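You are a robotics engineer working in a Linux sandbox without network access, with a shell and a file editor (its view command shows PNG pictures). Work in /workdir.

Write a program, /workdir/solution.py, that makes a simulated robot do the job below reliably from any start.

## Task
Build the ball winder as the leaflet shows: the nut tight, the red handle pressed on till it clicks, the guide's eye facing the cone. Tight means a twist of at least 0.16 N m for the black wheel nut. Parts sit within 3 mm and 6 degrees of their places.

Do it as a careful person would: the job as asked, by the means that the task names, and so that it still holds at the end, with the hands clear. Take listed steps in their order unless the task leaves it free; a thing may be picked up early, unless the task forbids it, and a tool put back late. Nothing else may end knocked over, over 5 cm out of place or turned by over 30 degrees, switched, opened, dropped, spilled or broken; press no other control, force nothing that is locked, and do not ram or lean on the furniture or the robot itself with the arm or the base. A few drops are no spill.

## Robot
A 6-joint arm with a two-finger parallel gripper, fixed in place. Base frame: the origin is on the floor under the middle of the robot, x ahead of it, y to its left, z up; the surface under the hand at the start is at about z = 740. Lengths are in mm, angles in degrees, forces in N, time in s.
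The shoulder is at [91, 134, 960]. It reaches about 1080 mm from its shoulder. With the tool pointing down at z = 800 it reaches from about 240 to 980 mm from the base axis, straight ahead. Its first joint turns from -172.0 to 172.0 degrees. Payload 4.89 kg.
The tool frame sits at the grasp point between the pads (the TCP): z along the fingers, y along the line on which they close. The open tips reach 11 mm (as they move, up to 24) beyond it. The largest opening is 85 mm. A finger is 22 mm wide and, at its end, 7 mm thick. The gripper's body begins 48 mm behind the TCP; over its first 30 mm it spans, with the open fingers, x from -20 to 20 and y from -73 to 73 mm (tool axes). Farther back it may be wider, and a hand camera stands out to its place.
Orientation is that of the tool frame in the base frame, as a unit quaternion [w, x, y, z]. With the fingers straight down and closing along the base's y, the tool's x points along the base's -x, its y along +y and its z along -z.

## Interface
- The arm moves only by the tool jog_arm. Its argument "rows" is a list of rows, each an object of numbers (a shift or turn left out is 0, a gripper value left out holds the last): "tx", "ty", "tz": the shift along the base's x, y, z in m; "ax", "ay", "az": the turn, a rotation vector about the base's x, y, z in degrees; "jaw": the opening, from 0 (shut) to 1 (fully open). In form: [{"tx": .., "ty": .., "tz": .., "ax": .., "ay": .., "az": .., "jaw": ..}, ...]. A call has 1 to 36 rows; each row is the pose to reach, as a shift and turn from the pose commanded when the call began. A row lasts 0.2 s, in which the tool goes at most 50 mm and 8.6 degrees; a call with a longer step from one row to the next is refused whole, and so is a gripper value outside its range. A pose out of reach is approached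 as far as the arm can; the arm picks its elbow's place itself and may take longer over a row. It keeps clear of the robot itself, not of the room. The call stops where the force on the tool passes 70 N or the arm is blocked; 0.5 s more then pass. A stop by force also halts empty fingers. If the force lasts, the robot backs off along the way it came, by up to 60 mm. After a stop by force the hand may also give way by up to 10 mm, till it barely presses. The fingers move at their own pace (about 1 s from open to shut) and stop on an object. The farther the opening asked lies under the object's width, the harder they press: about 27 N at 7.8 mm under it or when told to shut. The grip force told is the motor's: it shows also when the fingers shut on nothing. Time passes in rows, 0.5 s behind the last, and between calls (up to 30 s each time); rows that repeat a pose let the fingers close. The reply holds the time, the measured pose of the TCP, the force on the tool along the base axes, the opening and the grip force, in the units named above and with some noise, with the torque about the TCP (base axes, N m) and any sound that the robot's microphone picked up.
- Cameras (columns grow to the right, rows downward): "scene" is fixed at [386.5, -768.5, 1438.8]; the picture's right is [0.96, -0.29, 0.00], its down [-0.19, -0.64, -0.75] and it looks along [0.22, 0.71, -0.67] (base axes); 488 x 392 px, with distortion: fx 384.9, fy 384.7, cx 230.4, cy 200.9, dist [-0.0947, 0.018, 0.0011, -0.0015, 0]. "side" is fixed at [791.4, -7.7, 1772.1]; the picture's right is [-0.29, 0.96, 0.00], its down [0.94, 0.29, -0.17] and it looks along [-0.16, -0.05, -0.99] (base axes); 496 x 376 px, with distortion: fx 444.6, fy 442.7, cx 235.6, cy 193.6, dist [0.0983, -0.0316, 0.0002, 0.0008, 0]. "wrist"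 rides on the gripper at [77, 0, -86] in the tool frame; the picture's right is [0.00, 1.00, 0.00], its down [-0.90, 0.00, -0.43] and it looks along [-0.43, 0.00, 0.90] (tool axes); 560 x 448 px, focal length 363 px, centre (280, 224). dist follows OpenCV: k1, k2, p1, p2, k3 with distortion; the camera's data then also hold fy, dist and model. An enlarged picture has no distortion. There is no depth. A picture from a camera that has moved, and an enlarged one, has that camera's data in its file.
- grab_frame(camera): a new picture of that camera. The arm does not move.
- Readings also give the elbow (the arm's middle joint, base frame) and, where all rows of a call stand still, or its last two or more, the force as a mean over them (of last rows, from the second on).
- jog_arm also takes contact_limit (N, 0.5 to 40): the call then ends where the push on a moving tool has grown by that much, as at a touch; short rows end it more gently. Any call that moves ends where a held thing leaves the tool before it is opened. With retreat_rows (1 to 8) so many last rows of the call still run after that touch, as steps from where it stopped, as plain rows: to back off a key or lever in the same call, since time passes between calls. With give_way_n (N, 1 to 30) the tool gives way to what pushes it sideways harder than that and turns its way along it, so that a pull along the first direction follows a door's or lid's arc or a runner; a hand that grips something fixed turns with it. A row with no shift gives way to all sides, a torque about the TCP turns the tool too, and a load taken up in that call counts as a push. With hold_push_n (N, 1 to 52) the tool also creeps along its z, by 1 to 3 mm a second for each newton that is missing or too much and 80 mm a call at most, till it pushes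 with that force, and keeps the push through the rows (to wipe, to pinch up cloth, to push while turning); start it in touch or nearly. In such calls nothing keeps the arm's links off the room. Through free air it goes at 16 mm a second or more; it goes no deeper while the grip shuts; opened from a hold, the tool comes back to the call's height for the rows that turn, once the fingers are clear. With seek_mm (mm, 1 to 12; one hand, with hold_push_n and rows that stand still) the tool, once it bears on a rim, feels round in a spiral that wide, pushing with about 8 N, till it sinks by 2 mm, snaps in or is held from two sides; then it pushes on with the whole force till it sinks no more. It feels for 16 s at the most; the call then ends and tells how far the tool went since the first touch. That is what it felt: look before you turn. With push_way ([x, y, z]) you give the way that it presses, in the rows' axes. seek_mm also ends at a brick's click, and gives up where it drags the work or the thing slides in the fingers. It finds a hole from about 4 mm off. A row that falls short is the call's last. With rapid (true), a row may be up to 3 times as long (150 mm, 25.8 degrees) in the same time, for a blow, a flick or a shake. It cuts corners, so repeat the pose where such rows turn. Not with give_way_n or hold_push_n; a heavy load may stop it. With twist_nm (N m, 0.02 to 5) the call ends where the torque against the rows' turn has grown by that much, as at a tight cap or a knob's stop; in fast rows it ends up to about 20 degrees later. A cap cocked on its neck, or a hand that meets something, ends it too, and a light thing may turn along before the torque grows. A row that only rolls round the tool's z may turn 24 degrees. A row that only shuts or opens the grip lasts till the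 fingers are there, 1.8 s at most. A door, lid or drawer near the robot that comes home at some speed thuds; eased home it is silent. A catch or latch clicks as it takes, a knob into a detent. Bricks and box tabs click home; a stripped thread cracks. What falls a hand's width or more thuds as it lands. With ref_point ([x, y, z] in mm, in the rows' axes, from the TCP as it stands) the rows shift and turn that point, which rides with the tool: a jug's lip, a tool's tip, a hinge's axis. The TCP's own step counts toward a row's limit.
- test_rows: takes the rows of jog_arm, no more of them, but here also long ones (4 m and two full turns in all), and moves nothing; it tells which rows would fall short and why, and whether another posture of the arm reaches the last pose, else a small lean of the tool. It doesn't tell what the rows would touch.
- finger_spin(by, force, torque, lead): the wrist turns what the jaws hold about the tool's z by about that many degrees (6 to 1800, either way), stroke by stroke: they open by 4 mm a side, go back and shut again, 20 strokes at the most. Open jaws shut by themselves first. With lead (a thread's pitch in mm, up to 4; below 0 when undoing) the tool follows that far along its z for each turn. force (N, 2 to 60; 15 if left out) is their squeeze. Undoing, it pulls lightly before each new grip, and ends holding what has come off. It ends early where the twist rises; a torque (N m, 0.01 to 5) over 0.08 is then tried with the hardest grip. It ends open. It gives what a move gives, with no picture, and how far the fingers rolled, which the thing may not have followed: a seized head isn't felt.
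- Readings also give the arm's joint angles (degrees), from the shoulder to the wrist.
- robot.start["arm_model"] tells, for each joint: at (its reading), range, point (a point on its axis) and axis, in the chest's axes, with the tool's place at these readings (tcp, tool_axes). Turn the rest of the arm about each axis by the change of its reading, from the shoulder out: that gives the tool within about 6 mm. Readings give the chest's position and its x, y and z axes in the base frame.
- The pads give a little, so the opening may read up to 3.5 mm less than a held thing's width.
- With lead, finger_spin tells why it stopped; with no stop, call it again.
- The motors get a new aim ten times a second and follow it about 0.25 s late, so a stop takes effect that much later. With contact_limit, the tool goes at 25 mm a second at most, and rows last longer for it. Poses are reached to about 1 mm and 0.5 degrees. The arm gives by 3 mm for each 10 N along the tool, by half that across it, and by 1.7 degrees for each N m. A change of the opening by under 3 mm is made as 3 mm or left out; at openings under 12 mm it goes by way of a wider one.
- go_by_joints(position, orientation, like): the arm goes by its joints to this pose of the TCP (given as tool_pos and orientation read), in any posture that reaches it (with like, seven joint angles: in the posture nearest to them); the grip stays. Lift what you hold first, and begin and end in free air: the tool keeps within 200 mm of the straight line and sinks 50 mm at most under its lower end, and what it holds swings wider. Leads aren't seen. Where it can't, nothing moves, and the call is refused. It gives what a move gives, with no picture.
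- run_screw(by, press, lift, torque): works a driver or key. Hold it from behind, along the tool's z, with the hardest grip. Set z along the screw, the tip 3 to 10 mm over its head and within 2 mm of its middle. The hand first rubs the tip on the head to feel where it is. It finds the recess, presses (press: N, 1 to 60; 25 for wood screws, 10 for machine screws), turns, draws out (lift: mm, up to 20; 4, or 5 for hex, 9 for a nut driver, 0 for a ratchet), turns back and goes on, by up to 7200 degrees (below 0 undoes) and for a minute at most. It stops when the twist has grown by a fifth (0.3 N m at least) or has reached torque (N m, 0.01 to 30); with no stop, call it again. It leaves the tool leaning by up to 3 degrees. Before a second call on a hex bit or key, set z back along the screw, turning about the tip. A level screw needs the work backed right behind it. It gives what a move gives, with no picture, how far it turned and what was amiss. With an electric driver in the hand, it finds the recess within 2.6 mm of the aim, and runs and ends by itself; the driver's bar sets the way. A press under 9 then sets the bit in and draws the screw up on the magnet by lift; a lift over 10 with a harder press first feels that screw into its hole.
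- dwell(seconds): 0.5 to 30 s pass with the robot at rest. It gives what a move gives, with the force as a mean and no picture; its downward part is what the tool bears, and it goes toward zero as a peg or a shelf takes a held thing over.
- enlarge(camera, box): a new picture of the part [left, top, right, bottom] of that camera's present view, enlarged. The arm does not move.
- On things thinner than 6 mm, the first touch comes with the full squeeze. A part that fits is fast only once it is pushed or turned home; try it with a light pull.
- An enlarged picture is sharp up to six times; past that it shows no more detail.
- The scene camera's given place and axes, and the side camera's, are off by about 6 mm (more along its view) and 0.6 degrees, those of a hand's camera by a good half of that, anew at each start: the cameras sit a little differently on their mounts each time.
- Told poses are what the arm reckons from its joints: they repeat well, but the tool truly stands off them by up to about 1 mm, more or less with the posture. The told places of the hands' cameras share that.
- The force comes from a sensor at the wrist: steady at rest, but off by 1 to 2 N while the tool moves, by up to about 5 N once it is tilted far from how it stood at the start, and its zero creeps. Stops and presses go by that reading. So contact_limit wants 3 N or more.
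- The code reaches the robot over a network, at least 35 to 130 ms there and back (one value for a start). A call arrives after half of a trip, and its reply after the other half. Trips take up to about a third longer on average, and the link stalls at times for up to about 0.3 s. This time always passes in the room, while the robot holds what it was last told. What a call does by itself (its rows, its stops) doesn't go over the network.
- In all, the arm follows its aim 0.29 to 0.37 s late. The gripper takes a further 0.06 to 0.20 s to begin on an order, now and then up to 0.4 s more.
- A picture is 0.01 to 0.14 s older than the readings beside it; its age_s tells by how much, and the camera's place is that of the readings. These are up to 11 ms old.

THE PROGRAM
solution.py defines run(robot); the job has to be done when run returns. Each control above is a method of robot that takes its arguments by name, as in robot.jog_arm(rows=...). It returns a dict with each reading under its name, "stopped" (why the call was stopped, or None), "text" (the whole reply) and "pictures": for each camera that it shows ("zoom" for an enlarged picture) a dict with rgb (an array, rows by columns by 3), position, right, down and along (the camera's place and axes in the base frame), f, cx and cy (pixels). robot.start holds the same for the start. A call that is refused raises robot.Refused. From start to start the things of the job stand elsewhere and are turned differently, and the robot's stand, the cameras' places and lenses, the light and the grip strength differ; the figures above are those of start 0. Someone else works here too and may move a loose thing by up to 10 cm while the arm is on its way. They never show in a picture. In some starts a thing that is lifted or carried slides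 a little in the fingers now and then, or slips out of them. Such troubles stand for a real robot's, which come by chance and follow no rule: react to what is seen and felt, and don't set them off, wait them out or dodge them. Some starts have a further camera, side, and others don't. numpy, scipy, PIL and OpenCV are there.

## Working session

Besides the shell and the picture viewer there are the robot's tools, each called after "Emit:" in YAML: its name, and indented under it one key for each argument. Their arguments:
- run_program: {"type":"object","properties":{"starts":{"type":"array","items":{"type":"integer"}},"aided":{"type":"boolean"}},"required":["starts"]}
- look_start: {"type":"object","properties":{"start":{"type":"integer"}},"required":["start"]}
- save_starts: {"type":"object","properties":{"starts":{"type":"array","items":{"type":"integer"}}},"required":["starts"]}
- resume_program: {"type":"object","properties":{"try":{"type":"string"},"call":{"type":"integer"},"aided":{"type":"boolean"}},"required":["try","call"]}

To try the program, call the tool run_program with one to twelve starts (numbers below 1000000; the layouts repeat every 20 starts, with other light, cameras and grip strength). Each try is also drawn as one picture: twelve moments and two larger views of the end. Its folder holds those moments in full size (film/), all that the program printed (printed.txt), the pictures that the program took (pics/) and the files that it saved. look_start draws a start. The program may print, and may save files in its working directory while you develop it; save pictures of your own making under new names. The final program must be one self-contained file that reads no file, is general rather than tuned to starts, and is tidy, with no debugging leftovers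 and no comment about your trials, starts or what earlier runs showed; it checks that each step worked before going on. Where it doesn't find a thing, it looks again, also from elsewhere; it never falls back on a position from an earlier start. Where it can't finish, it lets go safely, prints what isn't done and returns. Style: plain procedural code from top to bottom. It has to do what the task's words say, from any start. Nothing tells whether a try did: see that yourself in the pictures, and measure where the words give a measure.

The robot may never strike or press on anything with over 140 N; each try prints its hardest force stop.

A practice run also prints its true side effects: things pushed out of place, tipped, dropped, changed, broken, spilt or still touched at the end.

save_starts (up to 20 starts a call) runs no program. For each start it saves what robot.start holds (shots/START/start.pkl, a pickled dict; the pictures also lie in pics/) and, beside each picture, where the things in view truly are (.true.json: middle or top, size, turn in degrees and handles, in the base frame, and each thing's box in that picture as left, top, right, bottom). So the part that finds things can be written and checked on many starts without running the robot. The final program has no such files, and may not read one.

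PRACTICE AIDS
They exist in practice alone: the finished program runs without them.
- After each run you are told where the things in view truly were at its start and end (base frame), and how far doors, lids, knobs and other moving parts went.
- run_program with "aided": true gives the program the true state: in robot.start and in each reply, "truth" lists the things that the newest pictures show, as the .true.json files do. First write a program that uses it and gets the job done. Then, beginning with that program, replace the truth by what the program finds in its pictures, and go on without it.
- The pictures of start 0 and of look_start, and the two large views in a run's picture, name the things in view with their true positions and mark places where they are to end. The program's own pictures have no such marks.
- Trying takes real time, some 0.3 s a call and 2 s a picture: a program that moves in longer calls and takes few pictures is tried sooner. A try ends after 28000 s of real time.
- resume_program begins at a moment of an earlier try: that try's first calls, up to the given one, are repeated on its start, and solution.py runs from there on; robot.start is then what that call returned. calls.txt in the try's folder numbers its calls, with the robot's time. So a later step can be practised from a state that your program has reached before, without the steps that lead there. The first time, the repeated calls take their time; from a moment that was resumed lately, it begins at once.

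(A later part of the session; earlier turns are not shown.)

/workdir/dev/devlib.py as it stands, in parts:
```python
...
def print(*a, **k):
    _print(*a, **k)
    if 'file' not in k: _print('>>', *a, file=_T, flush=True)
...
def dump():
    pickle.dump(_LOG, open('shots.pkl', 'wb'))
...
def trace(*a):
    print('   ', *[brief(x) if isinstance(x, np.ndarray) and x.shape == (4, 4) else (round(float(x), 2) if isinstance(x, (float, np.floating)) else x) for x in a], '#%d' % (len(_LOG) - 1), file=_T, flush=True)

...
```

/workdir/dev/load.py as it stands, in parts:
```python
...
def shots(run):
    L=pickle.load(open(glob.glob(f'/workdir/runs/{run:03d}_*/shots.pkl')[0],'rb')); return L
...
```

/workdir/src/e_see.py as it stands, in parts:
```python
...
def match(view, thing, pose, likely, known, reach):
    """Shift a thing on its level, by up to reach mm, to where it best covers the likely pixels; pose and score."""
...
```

```bash
cd /workdir; cat src/h_job.py src/y_world.py src/z_run.py; cat dev/devlib.py dev/drops.py dev/build.sh dev/last.sh dev/load.py dev/ov.py dev/ed.py; ls dev; du -sh runs/* | tail -30; df -h . ; free -g
```

```text
# ---------------------------------------------------------------- the steps


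def level_board(world):
    """Feel the board's height, which the pictures tell only roughly."""
    for spot in ([0, -100, 0], [0, 75, 0]):
        height = touch(world, carry(world["board"], spot))
        if height is not None:
            rise = height - world["board"][2, 3]
            world["bench"] += rise
            for pose in [world["board"], world["leaflet"]] + [thing["pose"] for thing in world["loose"]]:
                pose[2, 3] += rise
            trace("board height", height)
            return slide(world, shift(z=60) @ world["aim"])


def prepare(world):
    """Find the board and the parts, and measure the board closely."""
    world.update(sights=[], loose=[], blur=5.0)
    find_board(world)
    measure_board(world, 280, (0, 120, -120))
    survey(world, bench_point(world, 0, 0))
    level_board(world)
    set_jaw(world, OPEN)
    measure_board(world, 185, (-140, -50, 40, 130))
    world["ready"] = True


def fetch(world, kind, seat):
    """Get a part into the hand, gripped so that it can go onto the seat."""
    rise, leans = (PARTS[kind]["entry"] + 26) * seat[:3, 2], FITTING_LEANS.get(kind, LEANS)
    for _ in range(6):
        things = [thing for thing in world["loose"] if thing["kind"] == kind]
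        whole = things and not set(missing(world)) - {"offcut"}
        survey(world, (things[0]["pose"][:3, 3] + seat[:3, 3]) / 2 if whole else world["lost"])
        things = [thing for thing in world["loose"] if thing["kind"] == kind]
        if not things:
            raise Trouble(f"no {kind} is to be seen")
        if clear_seat(world, things[0], seat):
            continue
        for thing in things:
            plan = plan_grip(world, thing, seat, rise, leans)
            if plan:
                return take_hold(world, thing, plan)
        make_room(world, things[0], seat, rise, leans)
    raise Trouble(f"the {kind} can't be gripped")


def height_over(world, seat):
    return (inverse(seat) @ world["tool"] @ world["held"]["grip"])[2, 3]


def lower_onto(world, seat, home):
    """Bring the held part over its pin or socket and lower it till it is within home mm of its seat."""
    held = world["held"]
    entry = PARTS[held["kind"]]["entry"]
    travel(world, seat @ shift(z=entry + 26) @ inverse(held["grip"]))
    for _ in range(3):
        if not check_grip(world):
            raise Trouble(f"the {held['kind']} does not sit right in the fingers")
        over, end = (seat @ shift(z=z) @ inverse(held["grip"]) for z in (entry + 5, -4))
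        follow(world, straight(world["aim"], over, 4, False) + straight(over, end, 3, False), contact_limit=6)
        trace("down", inverse(seat) @ world["tool"] @ held["grip"], said(world["reply"]))
        if height_over(world, seat) > home:
            check_grip(world)
        if height_over(world, seat) > home:
            note(world, world["robot"].jog_arm(rows=[{}], hold_push_n=10, seek_mm=3, push_way=(-seat[:3, 2]).tolist()))
            trace("seek", inverse(seat) @ world["tool"] @ held["grip"], said(world["reply"]))
        if height_over(world, seat) <= home:
            return
        slide(world, shift(*(entry + 14 - height_over(world, seat)) * seat[:3, 2]) @ world["aim"], 6)
    raise Trouble(f"the {held['kind']} does not go onto its place")


def tighten(world, seat):
    """Run the nut down its thread till the twist rises, then try it with more than the twist asked for."""
    robot, held = world["robot"], world["held"]
    tool, height = world["tool"], height_over(world, seat)
    for _ in range(8):
        reply = note(world, robot.finger_spin(by=900, force=15, torque=0.24, lead=1.0))
        trace("spin", world["tool"], said(reply))
        height = max(height - abs(reply["fingers rolled"]) / 360, 0.0)
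        tool[2, 3] = seat[2, 3] + height + PARTS["nut"]["zone"][0] + tip_reach(PARTS["nut"]["width"])
        follow(world, swing(world["aim"], rolled_tool(tool[:3, 3], -Z, 0), 3.0))
        held["grip"] = inverse(world["tool"]) @ seat @ shift(z=height)
        if "twist" in str(reply["stopped"]):
            set_jaw(world, 0)
            before = world["tool"]
            reply = note(world, robot.jog_arm(rows=[{"az": -0.6 * k} for k in range(1, 31)], twist_nm=0.21))
            trace("twist", turn_between(before, world["tool"]), height, said(reply))
            if "torque" in str(reply["stopped"]):
                return
    let_go(world)
    raise Trouble("the nut does not get tight")


def press_handle(world, seat):
    """Press on the handle with the shut finger tips till it clicks."""
    if touch(world, carry(seat, (HANDLE_LENGTH + 3) * Z)) is None:
        return False
    home = False
    for force in (22, 30, 40):
        if not home:
            feel(world, shift(z=-16) @ world["aim"], force, 1.5)
            height = world["tool"][2, 3] - tip_reach(0) - seat[2, 3] - HANDLE_LENGTH
            trace("press", force, height, said(world["reply"]))
            home = height < 0.5 or height < 1.5 and "snap" in world["heard"]
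    slide(world, shift(z=35) @ world["aim"])
    set_jaw(world, 60)
    return home


def place_of(world, name):
    """Where a part belongs in the finished winder."""
    _, base, place = STEPS[name]
    return (world["board"] if base == "board" else place_of(world, base)) @ place


def pin_of(world, name):
    """Frame of the upright axis that a fitted part can turn round."""
    base = STEPS[name][1]
    return shift(*place_of(world, name if base == "board" else base)[:3, 3])


def misfit(world, name):
    """How far a fitted part stands too high and is turned from its place; None if it isn't seen there."""
    kind, thing = STEPS[name][0], world["built"][name]
    place, pin, others = place_of(world, name), pin_of(world, name), in_the_way(world, thing) + [(BOARD, world["board"])]
    turning = {"spindle": 12, "cone": 4, "handle": 3, "guide": 1}.get(kind, 0)
    middle = carry(place, SHAPES[kind]["middle"])
    for heading in (None, 0, 90, -90):
        if heading is not None or not in_view(world, middle):
            set_jaw(world, OPEN)
            if not look_from(world, middle, 260, (25.5, 38), bearing(middle - SHOULDER) + (heading or 0) + np.array([0, 20, -20])):
                continue
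        view = close_up(world, carry(place, SHAPES[kind]["points"]), 10)
        pose, quality = refine(SHAPES[kind], view, thing["pose"], (0.3, 0.3, 0.3 if kind == "handle" else 3, 0, 0, turning), pin, others)
        if kind == "wheel":
            pose, sure = turn_wheel(view, pose, others)
            quality = min(quality, sure)
        height, angle = (pose - place)[2, 3], turn_between(place, pose)[2]
        trace("misfit", name, height, angle, inverse(place) @ pose, quality)
        if quality > 0.6:
            return height, angle
    return None


def in_view(world, point):
    ahead = carry(inverse(world["tool"] @ CAMERA), point)
    return 90 < ahead[2] < 300 and np.abs(ahead[:2]).max() < 0.4 * ahead[2]


def true_up(world, name, angle):
    """Grip a fitted part again, turn it round its pin by this angle and push it down."""
    thing, pin = world["built"][name], pin_of(world, name)
    plan = plan_grip(world, thing, place_of(world, name), 0 * Z)
    if plan is None:
        raise Trouble(f"the {name} can't be gripped to set it right")
    del world["built"][name]
    world["loose"].append(thing)
    take_hold(world, thing, plan)
    tool = world["aim"]
    follow(world, [pin @ turn(share * angle * Z) @ inverse(pin) @ tool for share in shares(abs(angle) / 2 + 1)])
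    feel(world, shift(*-14 * place_of(world, name)[:3, 2]) @ world["aim"], 10, 2.0)
    thing["pose"] = place_of(world, name)
    world["built"][name] = thing
    let_go(world)


def secure(world, name):
    """Check that a fitted part sits in its place, and set it right if it doesn't."""
    kind, thing = STEPS[name][0], world["built"][name]
    for _ in range(4):
        found = misfit(world, name)
        if found is None:
            del world["built"][name]
            world["lost"] = thing["pose"][:3, 3]
            raise Trouble(f"the {name} is not on its place")
        height, angle = found
        pin = pin_of(world, name)
        thing["pose"] = pin @ turn(angle * Z) @ inverse(pin) @ place_of(world, name)
        if height < 2.4 and (abs(angle) < 3 or kind == "guide"):
            return
        thing["pose"][2, 3] += max(height, 0)
        true_up(world, name, -angle)
    raise Trouble(f"the {name} does not stay in its place")


def build(world, name):
    """One step of the leaflet: put the part on, make it fast, and check it."""
    kind, base, place = STEPS[name]
    seat = (world["board"] if base == "board" else world["built"][base]["pose"]) @ place
    if name not in world["built"]:
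        fetch(world, kind, seat)
        world["heard"] = ""
        lower_onto(world, seat, {"nut": 7.5, "handle": 4.0}.get(kind, 2.0))
        if kind == "nut":
            tighten(world, seat)
        world["built"][name] = {"kind": kind, "pose": seat}
        let_go(world)
    if kind == "handle" and not press_handle(world, seat):
        if misfit(world, name) is None:
            del world["built"][name]
        raise Trouble("the handle has not clicked")
    secure(world, name)


def new_world(robot):
    """All that the program knows about the robot and the room."""
    lens = robot.start["pictures"]["wrist"]
    world = {
        "robot": robot, "heard": "", "offset": np.zeros(3), "looks": 0, "mount": np.eye(4), "blur": 5.0, "sights": [],
        "lens": {"f": lens["f"], "middle": np.array([lens["cx"], lens["cy"]]), "size": np.array(lens["rgb"].shape[1::-1])},
        "bench": 740.0, "board": None, "leaflet": None, "ready": False,
        "loose": [], "built": {}, "held": None, "lost": np.array([650.0, 0.0, 740.0]), "done": set(),
    }
    note(world, robot.start)
    return world


def work(world):
    """Do whatever is still to do, from the state that things are in."""
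    if world["held"]:
        set_down(world, world["held"]["from"])
    if not world["ready"]:
        prepare(world)
    for name in STEPS:
        if name not in world["done"] or name not in world["built"]:
            world["done"].discard(name)
            build(world, name)
            world["done"].add(name)
    for name in ("handle", "cone"):
        secure(world, name)


def withdraw(world):
    """Let go of anything still held, where it rests on something, and take the hand well clear."""
    for _ in range(3):
        try:
            if world["held"]:
                feel(world, shift(z=world["bench"] - world["aim"][2, 3]) @ world["aim"], 5, 4.0)
                let_go(world)
            return slide(world, lifted(world["aim"], max(world["bench"] + 300, world["aim"][2, 3])))
        except (Trouble, world["robot"].Refused) as trouble:
            print(f"While withdrawing: {trouble}.")


def run(robot):
    world = new_world(robot)
    finished = False
    for _ in range(14):
        try:
            work(world)
            finished = True
            break
        except (Trouble, robot.Refused) as trouble:
            print(f"Trying again: {trouble}.")
            trace(said(world["reply"]))
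    withdraw(world)
    undone = [name for name in STEPS if name not in world["done"] or name not in world["built"]]
    if finished:
        print("The ball winder is built.")
    else:
        print("Not done: " + (", ".join(undone) or "the last check of the handle and the cone") + ".")
import pickle, time, os
np.set_printoptions(precision=2, suppress=True, linewidth=200)
_LOG = []
_T = open('trace.txt', 'w')
_print = print
def print(*a, **k):
    _print(*a, **k)
    if 'file' not in k: _print('>>', *a, file=_T, flush=True)
_mv = make_view
def make_view(world, picture, on_hand):
    v = _mv(world, picture, on_hand)
    import inspect
    tag = '/'.join(f.function for f in inspect.stack()[1:4] if f.function not in ('picture', 'close_up', '<module>'))
    v['n'] = len(_LOG)
    _LOG.append(dict(picture, tag=tag, on_hand=on_hand, world=pickle.loads(pickle.dumps({k: w for k, w in world.items() if k not in ('robot', 'reply', 'lens', 'sights')})), t=world['reply']['t']))
    return v
def dump():
    pickle.dump(_LOG, open('shots.pkl', 'wb'))
def brief(T):
    return '[%.2f %.2f %.2f | yaw %.1f tilt %.1f>%.0f]' % (*T[:3, 3], bearing(T[:3, 0]), angle_between(T[:3, 2], Z), bearing(T[:3, 2]))

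def trace(*a):
    print('   ', *[brief(x) if isinstance(x, np.ndarray) and x.shape == (4, 4) else (round(float(x), 2) if isinstance(x, (float, np.floating)) else x) for x in a], '#%d' % (len(_LOG) - 1), file=_T, flush=True)

def said(r):
    t = ' | '.join(l for l in r['text'].split('\n') if l.split(':')[0] not in ('t','tool_pos','orientation','joint angles','elbow','chest position','chest axes','gripper_force','moment','width',"joints allow a turn about the tool's z of"))
    return t.split('; the commanded')[0].replace('the force on the tool changed by as much as was asked', 'touch').replace('stopped in ', '').replace('ft_force', 'F')
_run = run
def run(robot):
    try:
        _run(robot)
    finally:
        dump()
# practice only: open the fingers once at a random point of each carry
import inspect
_follow = follow
_dropped = []
_rng = None
DROP_P = 0.7
def follow(world, poses, **options):
    global _rng
    if _rng is None: _rng = np.random.default_rng(int(world['robot'].start['pictures']['wrist']['rgb'].sum()))
    st = [f.function for f in inspect.stack()[1:3]]
    if st == ['travel', 'lower_onto'] and len(world['done']) not in _dropped:
        _dropped.append(len(world['done']))
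        if _rng.random() < DROP_P:
            k = int(_rng.integers(max(3, len(poses) // 3), len(poses)))
            _follow(world, poses[:k])
            held = world['held']
            trace('FORCED', held['kind'], inverse(world['board']) @ world['tool'] @ held['grip'])
            rows = [dict(row(world['aim'], p), jaw=(PARTS[held['kind']]['width'] + 12) / 85) for p in (poses[k:k + 4] + [poses[-1]] * 0)]
            world['held'] = None
            note(world, world['robot'].jog_arm(rows=rows))
            world['lost'] = np.append(world['tool'][:2, 3], world['bench'])
            raise Trouble('forced drop of ' + held['kind'])
    return _follow(world, poses, **options)
#!/bin/bash
cd /workdir; cat src/*.py dev/devlib.py "$@" > solution.py; python3 -c "import ast;ast.parse(open('solution.py').read())"
#!/bin/bash
# last.sh START [grep pattern] [run]
cd /workdir; n=${3:-$(ls runs | tail -1 | cut -d_ -f1)}; for d in runs/${n}_start${1:-*}; do echo "== $d"; f=$d/trace.txt; [ -f $f ] || f=$d/printed.txt; sed -e 's/ | joints allow a turn about the tool.s z of: \[[^]]*\]//' -e 's/; the commanded pose[^#]*/ /' -e 's/ | moment: \[[^]]*\]//' -e 's/the force on the tool changed by as much as was asked/touch/' -e 's/  */ /g' $f | grep -E "${2:-.}" | cut -c1-260; done
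import glob,pickle,json,sys,time
for f in sorted(glob.glob('/workdir/src/*.py')): exec(compile(open(f).read(),f,'exec'))
from PIL import Image
np.set_printoptions(precision=2,suppress=True,linewidth=200)
class Fake:
    def __init__(s,start): s.start=start
def brief(T):
    return '[%.2f %.2f %.2f | yaw %.1f tilt %.1f>%.0f]' % (*T[:3, 3], bearing(T[:3, 0]), angle_between(T[:3, 2], Z), bearing(T[:3, 2]))
def mont(ims,cols=4,w=500,name='m'):
    h=w*4//5; ims=[cv2.resize(i,(w,h),interpolation=cv2.INTER_AREA) for i in ims]
    while len(ims)%cols: ims.append(np.zeros((h,w,3),np.uint8))
    Image.fromarray(np.vstack([np.hstack(ims[i:i+cols]) for i in range(0,len(ims),cols)])).save(f'/workdir/pics/{name}.png')
def draw(im,view,thing,pose,col=(0,255,255),others=()):
    P=inverse(view['eye'])@pose
    pts,n=outline(thing,P,view,view['covers']+[(o,inverse(view['eye'])@a,.6) for o,a in others])
    for q in pixels(view,carry(P,pts))[::2]: cv2.circle(im,tuple((q*16).astype(int).tolist()),9,col,-1,cv2.LINE_AA,4)
def truths(s):
    seen={}
    for f in glob.glob(f'/workdir/shots/{s%20}/pics/*.true.json'):
        for t in json.load(open(f))['things']: seen[(t['name'],tuple(t['centre']))]=t
    return list(seen.values())
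def label(im,t): cv2.putText(im,str(t),(5,20),0,.65,(255,255,0),2); return im
def trace(*a):
    print('   ', *[brief(x) if isinstance(x, np.ndarray) and x.shape == (4, 4) else (round(float(x), 2) if isinstance(x, (float, np.floating)) else x) for x in a])
def shots(run):
    L=pickle.load(open(glob.glob(f'/workdir/runs/{run:03d}_*/shots.pkl')[0],'rb')); return L
def view_of(p):
    w=dict(p['world']); w['lens']={'f':363.,'middle':np.array([280.,224.]),'size':np.array([560,448])}
    return make_view(w,p,p['on_hand']),w
def big(v,k=1.7):
    im=cv2.resize(v['rgb'],None,fx=k,fy=k,interpolation=cv2.INTER_CUBIC)
    return im,dict(v,f=v['f']*k,middle=(v['middle']+.5)*k-.5,size=v['size']*k)
def view_of(p):
    w=dict(p['world']); w['lens']={'f':363.,'middle':np.array([280.,224.]),'size':np.array([560,448])}; w.setdefault('looks',5); w.setdefault('offset',np.zeros(3))
    return make_view(w,p,p['on_hand']),w
def log(name): return pickle.load(open(f'/workdir/runs/{name}/shots.pkl','rb'))
exec(open('/workdir/dev/load.py').read())
L=pickle.load(open(f'/workdir/runs/{sys.argv[1]}/shots.pkl','rb'))
ims=[]
for a in sys.argv[2:]:
    plain=a.endswith('p'); n=int(a.rstrip('p'))
    v,w=view_of(L[n]); im=v['rgb'].copy()
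    if not plain:
        things=[(SHAPES[t['kind']],t['pose']) for t in w['loose']+list(w['built'].values())]
        if w['board'] is not None: things.append((BOARD,w['board']))
        if w['held']: things.append((SHAPES[w['held']['kind']],w['tool']@w['held']['grip']))
        if w['leaflet'] is not None: things.append((LEAFLET,w['leaflet']))
        for k,(t,p) in enumerate(things):
            if carry(inverse(v['eye'])@p,t['middle'])[2]>20: draw(im,v,t,p,others=things[:k]+things[k+1:])
    ims.append(label(im,f"{n} {L[n]['tag']}"))
mont(ims,min(len(ims),3) if len(ims)!=4 else 2,640 if len(ims)>4 else 800)
def sub(f,a,b):
    f='/workdir/src/'+f if '/' not in f else f
    s=open(f).read(); assert s.count(a)==1,(f,a,s.count(a)); open(f,'w').write(s.replace(a,b))
build.sh
c_fit_old.py
col1.py
dev_sheet.py
dev_truth.py
devlib.py
drops.py
ed.py
fitdev.py
handm.py
last.sh
lib0.py
load.py
m_base.py
m_f.py
m_parts.py
mont.py
o2.py
o3.py
o4.py
o_board.py
o_leaf.py
ov.py
rect.py
shapefit.py
t1.py
t2.py
t3.py
t4.py
t5.py
t6.py
t_board.py
t_hand.py
t_hand2.py
t_hand3.py
tl.py
83M	runs/014_start0
69M	runs/014_start1
72M	runs/014_start2
66M	runs/015_start10
74M	runs/015_start11
64M	runs/015_start3
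96M	runs/015_start4
98M	runs/015_start5
75M	runs/015_start6
72M	runs/015_start7
69M	runs/015_start8
70M	runs/015_start9
73M	runs/016_start12
75M	runs/016_start13
67M	runs/016_start14
68M	runs/016_start15
69M	runs/016_start16
73M	runs/016_start17
70M	runs/016_start18
113M	runs/016_start19
4.1M	runs/017_start0
79M	runs/018_start19
78M	runs/018_start4
83M	runs/018_start5
218M	runs/019_start0
859M	runs/019_start1
211M	runs/019_start2
875M	runs/019_start3
1.9G	runs/019_start6
1.1G	runs/019_start7
Filesystem      Size  Used Avail Use% Mounted on
/dev/vda        252G  8.6G   73G  11% /
               total        used        free      shared  buff/cache   available
Mem:               3           0           1           0           1           3
Swap:              0           0           0
```

```bash
cd /workdir; ls -la runs/019_*/shots.pkl; for s in 0 1 2 3 6 7; do echo "== $s"; grep -E "located|FORCED|>>" runs/019_start$s/trace.txt | cut -c1-170 | head -24; done
```

```text
-rw-r--r-- 1 agent agent  166631174 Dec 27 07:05 runs/019_start0/shots.pkl
-rw-r--r-- 1 agent agent  617028107 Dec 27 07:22 runs/019_start1/shots.pkl
-rw-r--r-- 1 agent agent  154537607 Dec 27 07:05 runs/019_start2/shots.pkl
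-rw-r--r-- 1 agent agent  659347501 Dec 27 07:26 runs/019_start3/shots.pkl
-rw-r--r-- 1 agent agent 1376555857 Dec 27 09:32 runs/019_start6/shots.pkl
-rw-r--r-- 1 agent agent  853586429 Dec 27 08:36 runs/019_start7/shots.pkl
== 0
>> Trying again: the bush has slipped out of the fingers.
    located bush 4 [618.28  38.34 745.6 ] [617.08 36.83 740.57 | yaw -149.5 tilt 1.2>7] 0.92 #32
    FORCED nut [-177.59 -66.57 6.30 | yaw -14.0 tilt 0.2>31] #45
>> Trying again: forced drop of nut.
    FORCED spindle [-30.02 193.48 18.00 | yaw -8.0 tilt 0.2>105] #52
>> Trying again: forced drop of spindle.
    located spindle 4 [762.49 119.9  758.7 ] [760.60 115.19 774.79 | yaw -94.5 tilt 161.6>129] 0.2 #60
    located spindle 4 [739.98 119.4  758.7 ] [760.52 115.31 774.66 | yaw -63.3 tilt 162.9>125] 0.22 #64
    located spindle 4 [740.24 107.65 776.7 ] [758.46 113.71 774.67 | yaw 101.3 tilt 159.7>95] 0.2 #68
    located spindle 4 [766.22 120.61 758.7 ] [760.55 114.97 775.87 | yaw -87.4 tilt 160.1>132] 0.21 #75
    located spindle 4 [761.24 -33.5  799.7 ] [786.74 -56.49 743.74 | yaw -128.9 tilt 59.4>168] 0.18 #79
    located spindle 4 [764.84 118.28 758.7 ] [760.10 113.86 774.83 | yaw 89.0 tilt 158.6>117] 0.19 #87
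    located spindle 4 [783.91 -49.75 776.7 ] [796.94 -52.42 759.59 | yaw -89.0 tilt 87.5>-178] 0.24 #91
    located spindle 4 [695.62 -51.68 776.7 ] [685.27 -63.01 752.06 | yaw 119.8 tilt 70.2>38] 0.14 #95
    located spindle 4 [764.37 119.03 758.7 ] [762.06 115.20 774.30 | yaw -64.4 tilt 157.8>140] 0.21 #103
    located spindle 4 [785.1  -50.33 776.7 ] [792.14 -61.31 740.57 | yaw -103.6 tilt 75.7>170] 0.26 #107
    located spindle 4 [700.51 -47.42 776.7 ] [687.43 -67.18 752.90 | yaw 122.4 tilt 77.3>39] 0.16 #111
    located spindle 4 [764.54 121.05 758.7 ] [759.80 114.04 774.95 | yaw 82.4 tilt 159.6>115] 0.21 #118
    located spindle 4 [739.77 120.59 758.7 ] [758.31 122.94 777.30 | yaw -20.4 tilt 167.4>-125] 0.2 #122
    located spindle 4 [767.06 121.27 758.7 ] [759.57 113.68 776.15 | yaw -71.9 tilt 158.6>119] 0.21 #130
    located spindle 4 [772.52 -50.9  776.7 ] [786.53 -59.26 743.92 | yaw -116.7 tilt 60.5>164] 0.19 #134
    located spindle 4 [736.1  -40.96 776.7 ] [788.38 -50.73 771.91 | yaw 87.8 tilt 116.1>160] 0.14 #138
    located spindle 4 [741.79 116.9  758.7 ] [760.48 114.85 774.95 | yaw -63.5 tilt 162.3>124] 0.21 #145
    located spindle 4 [752.47  96.96 776.7 ] [762.36 115.64 772.33 | yaw -73.2 tilt 159.6>139] 0.22 #149
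== 1
    FORCED bush [47.47 180.64 29.60 | yaw 16.7 tilt 0.3>-123] #31
>> Trying again: forced drop of bush.
    FORCED wheel [-0.10 -55.30 113.80 | yaw -90.1 tilt 0.1>61] #38
>> Trying again: forced drop of wheel.
    located wheel 4 [782.9  -70.65 776.39] [751.88 -95.80 731.43 | yaw -48.2 tilt 98.0>20] 0.2 #44
    located wheel 4 [783.1  -71.37 776.39] [765.82 -76.58 738.54 | yaw 111.6 tilt 82.2>-159] 0.11 #50
    located wheel 4 [781.17 -72.16 776.39] [777.43 -91.82 736.51 | yaw -48.0 tilt 78.7>-142] 0.11 #56
    located wheel 4 [789.19 -70.73 776.39] [762.69 -103.25 733.15 | yaw 105.3 tilt 97.9>40] 0.13 #63
    located wheel 4 [779.59 -63.88 776.39] [776.04 -88.21 733.91 | yaw -101.9 tilt 109.5>-132] 0.14 #76
    located wheel 4 [781.48 -66.3  776.39] [779.27 -86.29 736.72 | yaw -67.7 tilt 86.9>-159] 0.15 #82
    located wheel 4 [778.   -66.58 776.39] [757.14 -97.88 737.26 | yaw -57.3 tilt 91.2>30] 0.12 #88
    located wheel 4 [782.18 -51.63 776.39] [771.83 -104.34 719.92 | yaw -48.6 tilt 89.6>47] 0.14 #94
>> Trying again: no wheel is to be seen.
    located wheel 4 [782.42 -68.97 776.39] [759.58 -103.58 730.84 | yaw -26.8 tilt 97.6>30] 0.17 #108
    located wheel 4 [783.39 -71.4  776.39] [777.12 -72.33 759.46 | yaw -9.3 tilt 56.0>-158] 0.11 #114
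    located wheel 4 [781.09 -72.24 776.39] [754.64 -98.77 734.32 | yaw -51.6 tilt 94.7>25] 0.16 #120
    located wheel 4 [788.5  -70.52 776.39] [763.85 -93.65 699.63 | yaw 86.8 tilt 84.4>-161] 0.16 #127
    located wheel 4 [779.77 -63.72 776.39] [743.71 -57.80 730.36 | yaw -70.1 tilt 96.3>5] 0.13 #140
    located wheel 4 [781.62 -66.28 776.39] [777.04 -73.41 761.60 | yaw -8.9 tilt 56.5>-157] 0.11 #146
    located wheel 4 [777.69 -66.14 776.39] [760.70 -100.62 730.13 | yaw 103.3 tilt 95.3>30] 0.19 #152
    located wheel 4 [782.09 -51.01 776.39] [770.69 -85.34 737.85 | yaw -66.0 tilt 80.1>-159] 0.12 #158
>> Trying again: no wheel is to be seen.
    located wheel 4 [782.22 -69.35 776.39] [756.02 -100.46 727.63 | yaw -47.7 tilt 94.1>26] 0.15 #172
    located wheel 4 [783.46 -71.98 776.39] [766.22 -76.52 737.22 | yaw -65.3 tilt 82.1>-159] 0.11 #178
== 2
    FORCED wheel [-47.60 -226.48 15.10 | yaw -24.7 tilt 0.3>163] #39
>> Trying again: forced drop of wheel.
>> Trying again: the spindle is not where it was.
    located spindle 4 [638.16 220.09 776.65] [636.60 218.90 784.01 | yaw -21.9 tilt 177.1>-27] 0.42 #58
    located spindle 4 [861.09  58.27 794.65] [883.05 45.99 745.34 | yaw -140.5 tilt 57.0>171] 0.21 #62
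    located spindle 4 [853.34  64.56 777.15] [883.86 45.09 744.38 | yaw -125.8 tilt 59.4>168] 0.21 #66
    located spindle 4 [637.13 214.59 776.65] [636.81 218.72 783.07 | yaw -33.4 tilt 176.8>-28] 0.42 #72
    located spindle 4 [641.12 219.33 776.65] [636.70 218.70 783.45 | yaw -13.8 tilt 177.1>-16] 0.43 #79
    located spindle 4 [857.4   58.22 777.15] [860.84 68.00 781.13 | yaw 84.6 tilt 139.8>-51] 0.21 #83
    FORCED spindle [-65.58 82.98 39.80 | yaw 54.9 tilt 0.2>164] #86
>> Trying again: forced drop of spindle.
    located spindle 4 [788.44 150.14 777.15] [789.98 151.89 782.12 | yaw -100.6 tilt 164.1>28] 0.32 #94
    located spindle 4 [813.58 159.37 777.15] [792.84 158.16 782.30 | yaw -15.9 tilt 174.3>-42] 0.26 #98
    located spindle 4 [855.55  57.77 777.15] [883.69 45.67 744.28 | yaw -126.0 tilt 58.5>169] 0.21 #102
    located spindle 4 [800.5   53.18 777.15] [795.84 65.20 785.87 | yaw 13.5 tilt 159.5>-25] 0.14 #109
    located spindle 4 [799.51 135.09 777.15] [794.64 163.13 781.89 | yaw 93.5 tilt 163.9>-84] 0.27 #113
    located spindle 4 [804.71 163.76 794.65] [795.74 166.05 781.75 | yaw 169.3 tilt 173.2>-57] 0.26 #121
    located spindle 4 [817.69 157.3  777.15] [795.71 166.13 783.06 | yaw -104.7 tilt 174.1>-70] 0.25 #125
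    located spindle 4 [886.04  50.24 777.15] [887.86 38.22 743.42 | yaw -102.6 tilt 75.1>166] 0.27 #129
    located spindle 4 [787.44 164.68 794.65] [797.21 171.23 782.17 | yaw 152.3 tilt 165.2>-71] 0.29 #136
    located spindle 4 [789.72 139.89 777.15] [794.07 163.04 781.84 | yaw 95.1 tilt 162.0>-76] 0.31 #140
    located spindle 4 [874.65  46.3  777.15] [883.38 45.76 744.31 | yaw -129.5 tilt 57.2>170] 0.21 #148
    located spindle 4 [805.93  54.21 777.15] [796.93 65.14 784.26 | yaw 13.2 tilt 162.4>-43] 0.11 #152
    located spindle 4 [812.81 170.18 777.15] [795.42 165.25 781.91 | yaw -113.4 tilt 171.7>-71] 0.25 #156
== 3
    FORCED bush [103.13 211.94 5.20 | yaw 14.2 tilt 0.5>-69] #27
>> Trying again: forced drop of bush.
>> Trying again: the bush is not where it was.
    located bush 4 [620.49 441.09 745.2 ] [623.71 440.03 740.60 | yaw 59.5 tilt 41.0>-180] 0.54 #36
    FORCED wheel [23.03 -116.96 61.30 | yaw -134.8 tilt 0.5>119] #48
>> Trying again: forced drop of wheel.
    located wheel 4 [754.25 -60.19 758.  ] [756.48 -57.15 752.56 | yaw -152.5 tilt 136.9>82] 0.22 #54
    located wheel 4 [755.06 -63.08 758.  ] [756.19 -57.10 752.27 | yaw -154.7 tilt 136.2>81] 0.22 #60
    located wheel 4 [752.21 -63.71 758.  ] [756.23 -59.83 755.33 | yaw -150.7 tilt 134.6>86] 0.19 #66
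    located wheel 4 [755.49 -58.39 758.  ] [754.48 -61.13 761.23 | yaw -149.5 tilt 147.1>79] 0.24 #72
    located wheel 4 [754.58 -57.   776.  ] [754.89 -52.96 750.88 | yaw -150.1 tilt 118.2>93] 0.16 #79
    located wheel 4 [743.29 -50.   758.  ] [756.50 -58.41 753.94 | yaw -149.4 tilt 139.9>82] 0.21 #91
    located wheel 4 [748.99 -54.27 758.  ] [756.44 -57.25 753.01 | yaw -151.7 tilt 138.5>81] 0.22 #97
    located wheel 4 [744.01 -51.27 758.  ] [758.46 -58.90 748.45 | yaw -155.4 tilt 129.3>85] 0.12 #103
    located wheel 4 [757.55 -52.03 758.  ] [755.85 -58.61 755.63 | yaw -150.7 tilt 140.7>83] 0.25 #109
    located wheel 4 [771.67 -56.5  758.  ] [759.36 -65.23 726.76 | yaw 170.3 tilt 38.8>-138] 0.13 #117
>> Trying again: no wheel is to be seen.
    located wheel 4 [754.4  -60.54 758.  ] [756.19 -57.98 753.79 | yaw -152.7 tilt 139.3>81] 0.23 #128
    located wheel 4 [754.39 -63.11 758.  ] [756.60 -57.11 752.27 | yaw -154.0 tilt 137.2>81] 0.21 #134
    located wheel 4 [751.97 -63.57 758.  ] [756.46 -57.82 752.83 | yaw -152.0 tilt 136.1>84] 0.19 #140
    located wheel 4 [755.01 -58.59 758.  ] [755.92 -58.65 754.98 | yaw -150.1 tilt 138.5>85] 0.21 #146
    located wheel 4 [754.26 -57.11 776.  ] [755.83 -56.57 751.98 | yaw -149.3 tilt 136.0>84] 0.23 #153
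    located wheel 4 [743.92 -50.4  758.  ] [756.19 -58.20 754.04 | yaw -149.1 tilt 138.9>83] 0.21 #165
    located wheel 4 [748.31 -54.72 758.  ] [755.16 -59.46 758.27 | yaw -155.7 tilt 146.2>88] 0.25 #171
== 6
    FORCED bush [-65.15 203.50 4.10 | yaw 28.8 tilt 0.0>-1] #32
>> Trying again: forced drop of bush.
    FORCED wheel [78.09 -272.57 19.10 | yaw -21.6 tilt 0.4>143] #39
>> Trying again: forced drop of wheel.
    located wheel 4 [ 762.92 -332.66  756.89] [746.77 -351.47 733.24 | yaw 49.4 tilt 108.6>43] 0.09 #47
    located wheel 4 [ 762.16 -333.29  756.89] [755.17 -351.56 709.99 | yaw -143.9 tilt 75.5>-149] 0.09 #51
    located wheel 4 [ 761.97 -334.83  756.89] [760.97 -337.90 737.93 | yaw 5.9 tilt 50.4>-102] 0.19 #58
    located wheel 4 [ 762.1  -335.41  756.89] [759.06 -342.28 728.08 | yaw 76.9 tilt 74.5>-103] 0.12 #62
    located wheel 4 [ 762.27 -334.51  756.89] [758.32 -343.95 725.84 | yaw -52.3 tilt 74.4>-118] 0.13 #69
    located wheel 4 [ 762.11 -334.79  756.89] [754.93 -354.52 731.20 | yaw -19.2 tilt 106.9>66] 0.11 #73
    located wheel 4 [ 761.78 -333.95  756.89] [759.37 -339.67 735.60 | yaw -15.1 tilt 133.0>42] 0.13 #89
    located wheel 4 [ 762.23 -333.96  756.89] [762.26 -335.47 733.54 | yaw 44.3 tilt 55.7>-125] 0.12 #93
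    FORCED spindle [-17.44 237.78 35.70 | yaw 51.9 tilt 0.3>-102] #104
>> Trying again: forced drop of spindle.
    located spindle 4 [670.81 208.43 757.19] [664.99 191.33 779.92 | yaw 89.1 tilt 156.5>56] 0.27 #111
    located spindle 4 [709.61 -39.1  775.19] [712.28 -36.20 778.25 | yaw 86.8 tilt 139.8>-49] 0.2 #115
    located spindle 4 [671.68 209.96 757.19] [667.63 204.99 776.13 | yaw -166.2 tilt 166.6>-45] 0.26 #123
    located spindle 4 [709.48 -40.49 775.19] [712.58 -38.37 777.52 | yaw 83.2 tilt 149.5>-20] 0.19 #127
    located spindle 4 [655.34 -49.36 775.19] [669.34 -40.38 717.74 | yaw -70.5 tilt 15.3>-174] 0.12 #131
    located spindle 4 [670.81 207.46 757.19] [667.04 205.96 778.95 | yaw 76.7 tilt 159.7>-68] 0.26 #138
    located spindle 4 [712.23 -40.97 775.19] [712.00 -35.74 779.27 | yaw 82.0 tilt 139.5>-50] 0.21 #142
    located spindle 4 [714.25 -47.29 775.19] [712.34 -35.49 779.40 | yaw 86.4 tilt 138.8>-52] 0.2 #148
    located spindle 4 [671.57 210.79 757.19] [667.38 204.98 776.30 | yaw -165.7 tilt 166.7>-45] 0.26 #154
    located spindle 4 [717.2  -46.12 775.19] [712.31 -35.84 779.50 | yaw 89.9 tilt 140.3>-50] 0.22 #161
== 7
    FORCED bush [-94.98 160.45 23.50 | yaw 8.3 tilt 0.1>177] #35
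>> Trying again: forced drop of bush.
    located bush 4 [598.53  85.51 745.09] [600.01 88.45 741.17 | yaw -28.4 tilt 46.0>-107] 0.45 #41
    FORCED wheel [2.67 -58.46 77.99 | yaw -88.8 tilt 0.2>109] #53
>> Trying again: forced drop of wheel.
    located wheel 4 [ 684.46 -118.29  775.89] [670.89 -125.22 742.35 | yaw -109.3 tilt 120.4>-154] 0.23 #59
    located wheel 4 [ 684.07 -121.81  775.89] [674.51 -127.67 746.29 | yaw -63.9 tilt 113.1>-131] 0.22 #66
    located wheel 4 [ 684.44 -121.8   775.89] [654.82 -138.18 732.31 | yaw -81.6 tilt 67.4>28] 0.14 #70
    located wheel 4 [ 682.16 -120.72  775.89] [679.34 -134.24 734.69 | yaw -115.9 tilt 124.9>-142] 0.2 #76
    located wheel 4 [ 691.05 -121.97  775.89] [652.47 -138.04 730.90 | yaw -91.4 tilt 67.8>25] 0.14 #83
    located wheel 4 [ 685.39 -111.96  775.89] [665.37 -136.00 733.69 | yaw -134.1 tilt 103.5>-158] 0.13 #96
    located wheel 4 [ 683.74 -116.29  775.89] [654.40 -137.84 730.90 | yaw -83.7 tilt 65.7>26] 0.15 #102
    located wheel 4 [ 681.09 -115.5   775.89] [673.74 -133.19 750.44 | yaw -47.7 tilt 102.4>-131] 0.13 #108
    located wheel 4 [ 687.95 -102.71  775.89] [664.00 -124.42 738.16 | yaw -94.9 tilt 108.6>-162] 0.13 #115
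    located wheel 4 [697.   -79.21 757.89] [670.29 -134.52 731.97 | yaw -106.8 tilt 111.0>-155] 0.16 #119
    located wheel 4 [ 713.41 -154.65  775.89] [684.37 -119.03 768.30 | yaw -88.8 tilt 0.3>-4] 0.87 #128
>> Trying again: the spindle is not where it was.
    FORCED spindle [-126.09 2.56 22.00 | yaw 11.0 tilt 0.2>172] #141
>> Trying again: forced drop of spindle.
    located spindle 4 [701.89 -41.22 776.19] [710.55 -34.39 779.40 | yaw 75.6 tilt 141.3>-43] 0.17 #147
    located spindle 4 [662.68 -19.15 776.19] [616.54 -45.00 766.62 | yaw -149.0 tilt 107.5>11] 0.14 #153
    located spindle 4 [666.49 -33.26 776.19] [640.59 -43.07 786.92 | yaw 165.0 tilt 166.8>76] 0.22 #159
    located spindle 4 [615.6  -41.03 758.19] [662.67 -35.77 752.94 | yaw -178.6 tilt 72.8>-167] 0.21 #166
    located spindle 4 [672.97 -42.21 776.19] [640.88 -45.90 785.45 | yaw 167.7 tilt 163.9>77] 0.16 #170
```

```bash
cd /workdir; cat > dev/cases.py <<'E'
import re,pickle,sys,numpy as np,gc,os
run=sys.argv[1]
L=pickle.load(open(f'/workdir/runs/{run}/shots.pkl','rb'))
out=[]
for l in open(f'/workdir/runs/{run}/trace.txt'):
    m=re.match(r'\s*located (\w+) (\d) \[([^\]]*)\].*#(\d+)',l)
    if not m: continue
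    kind,n,pt,last=m[1],int(m[2]),np.array(m[3].split(),float),int(m[4])
    if sum(c['kind']==kind and np.linalg.norm(c['point'][:2]-pt[:2])<35 for c in out)>=2: continue
    out.append(dict(run=run,kind=kind,point=pt,last=last,shots=L[last-n+1:last+1]))
os.makedirs('/workdir/cases',exist_ok=True)
pickle.dump(out,open(f'/workdir/cases/{run}.pkl','wb'))
print(run,[(c['kind'],c['last']) for c in out])
E
for s in 0 1 2 3 6 7; do python3 dev/cases.py 019_start$s; done; ls -la cases
```

```text
019_start0 [('bush', 32), ('spindle', 60), ('spindle', 64), ('spindle', 79), ('spindle', 91), ('spindle', 95), ('spindle', 111), ('spindle', 138), ('spindle', 156), ('spindle', 162)]
019_start1 [('wheel', 44), ('wheel', 50)]
019_start2 [('spindle', 58), ('spindle', 62), ('spindle', 66), ('spindle', 72), ('spindle', 94), ('spindle', 98), ('spindle', 109), ('spindle', 129), ('spindle', 152), ('spindle', 178)]
019_start3 [('bush', 36), ('wheel', 54), ('wheel', 60)]
019_start6 [('wheel', 47), ('wheel', 51), ('spindle', 111), ('spindle', 115), ('spindle', 123), ('spindle', 127), ('spindle', 131), ('spindle', 177), ('spindle', 193), ('spindle', 199), ('spindle', 354), ('spindle', 420), ('spindle', 432), ('spindle', 1187), ('spindle', 1199), ('spindle', 1361)]
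019_start7 [('bush', 41), ('wheel', 59), ('wheel', 66), ('wheel', 119), ('wheel', 128), ('spindle', 147), ('spindle', 153), ('spindle', 159), ('spindle', 166), ('spindle', 181), ('spindle', 187), ('spindle', 193), ('spindle', 199), ('spindle', 242), ('spindle', 256), ('spindle', 263), ('spindle', 357), ('spindle', 382), ('spindle', 929), ('spindle', 1104)]
total 180104
drwxr-xr-x  2 agent agent     4096 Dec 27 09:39 .
drwxr-xr-x 11 agent agent     4096 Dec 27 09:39 ..
-rw-r--r--  1 agent agent 30229996 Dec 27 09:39 019_start0.pkl
-rw-r--r--  1 agent agent  6046038 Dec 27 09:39 019_start1.pkl
-rw-r--r--  1 agent agent 30230222 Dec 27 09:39 019_start2.pkl
-rw-r--r--  1 agent agent  9068806 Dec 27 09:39 019_start3.pkl
-rw-r--r--  1 agent agent 48368152 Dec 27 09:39 019_start6.pkl
-rw-r--r--  1 agent agent 60459786 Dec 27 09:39 019_start7.pkl
```

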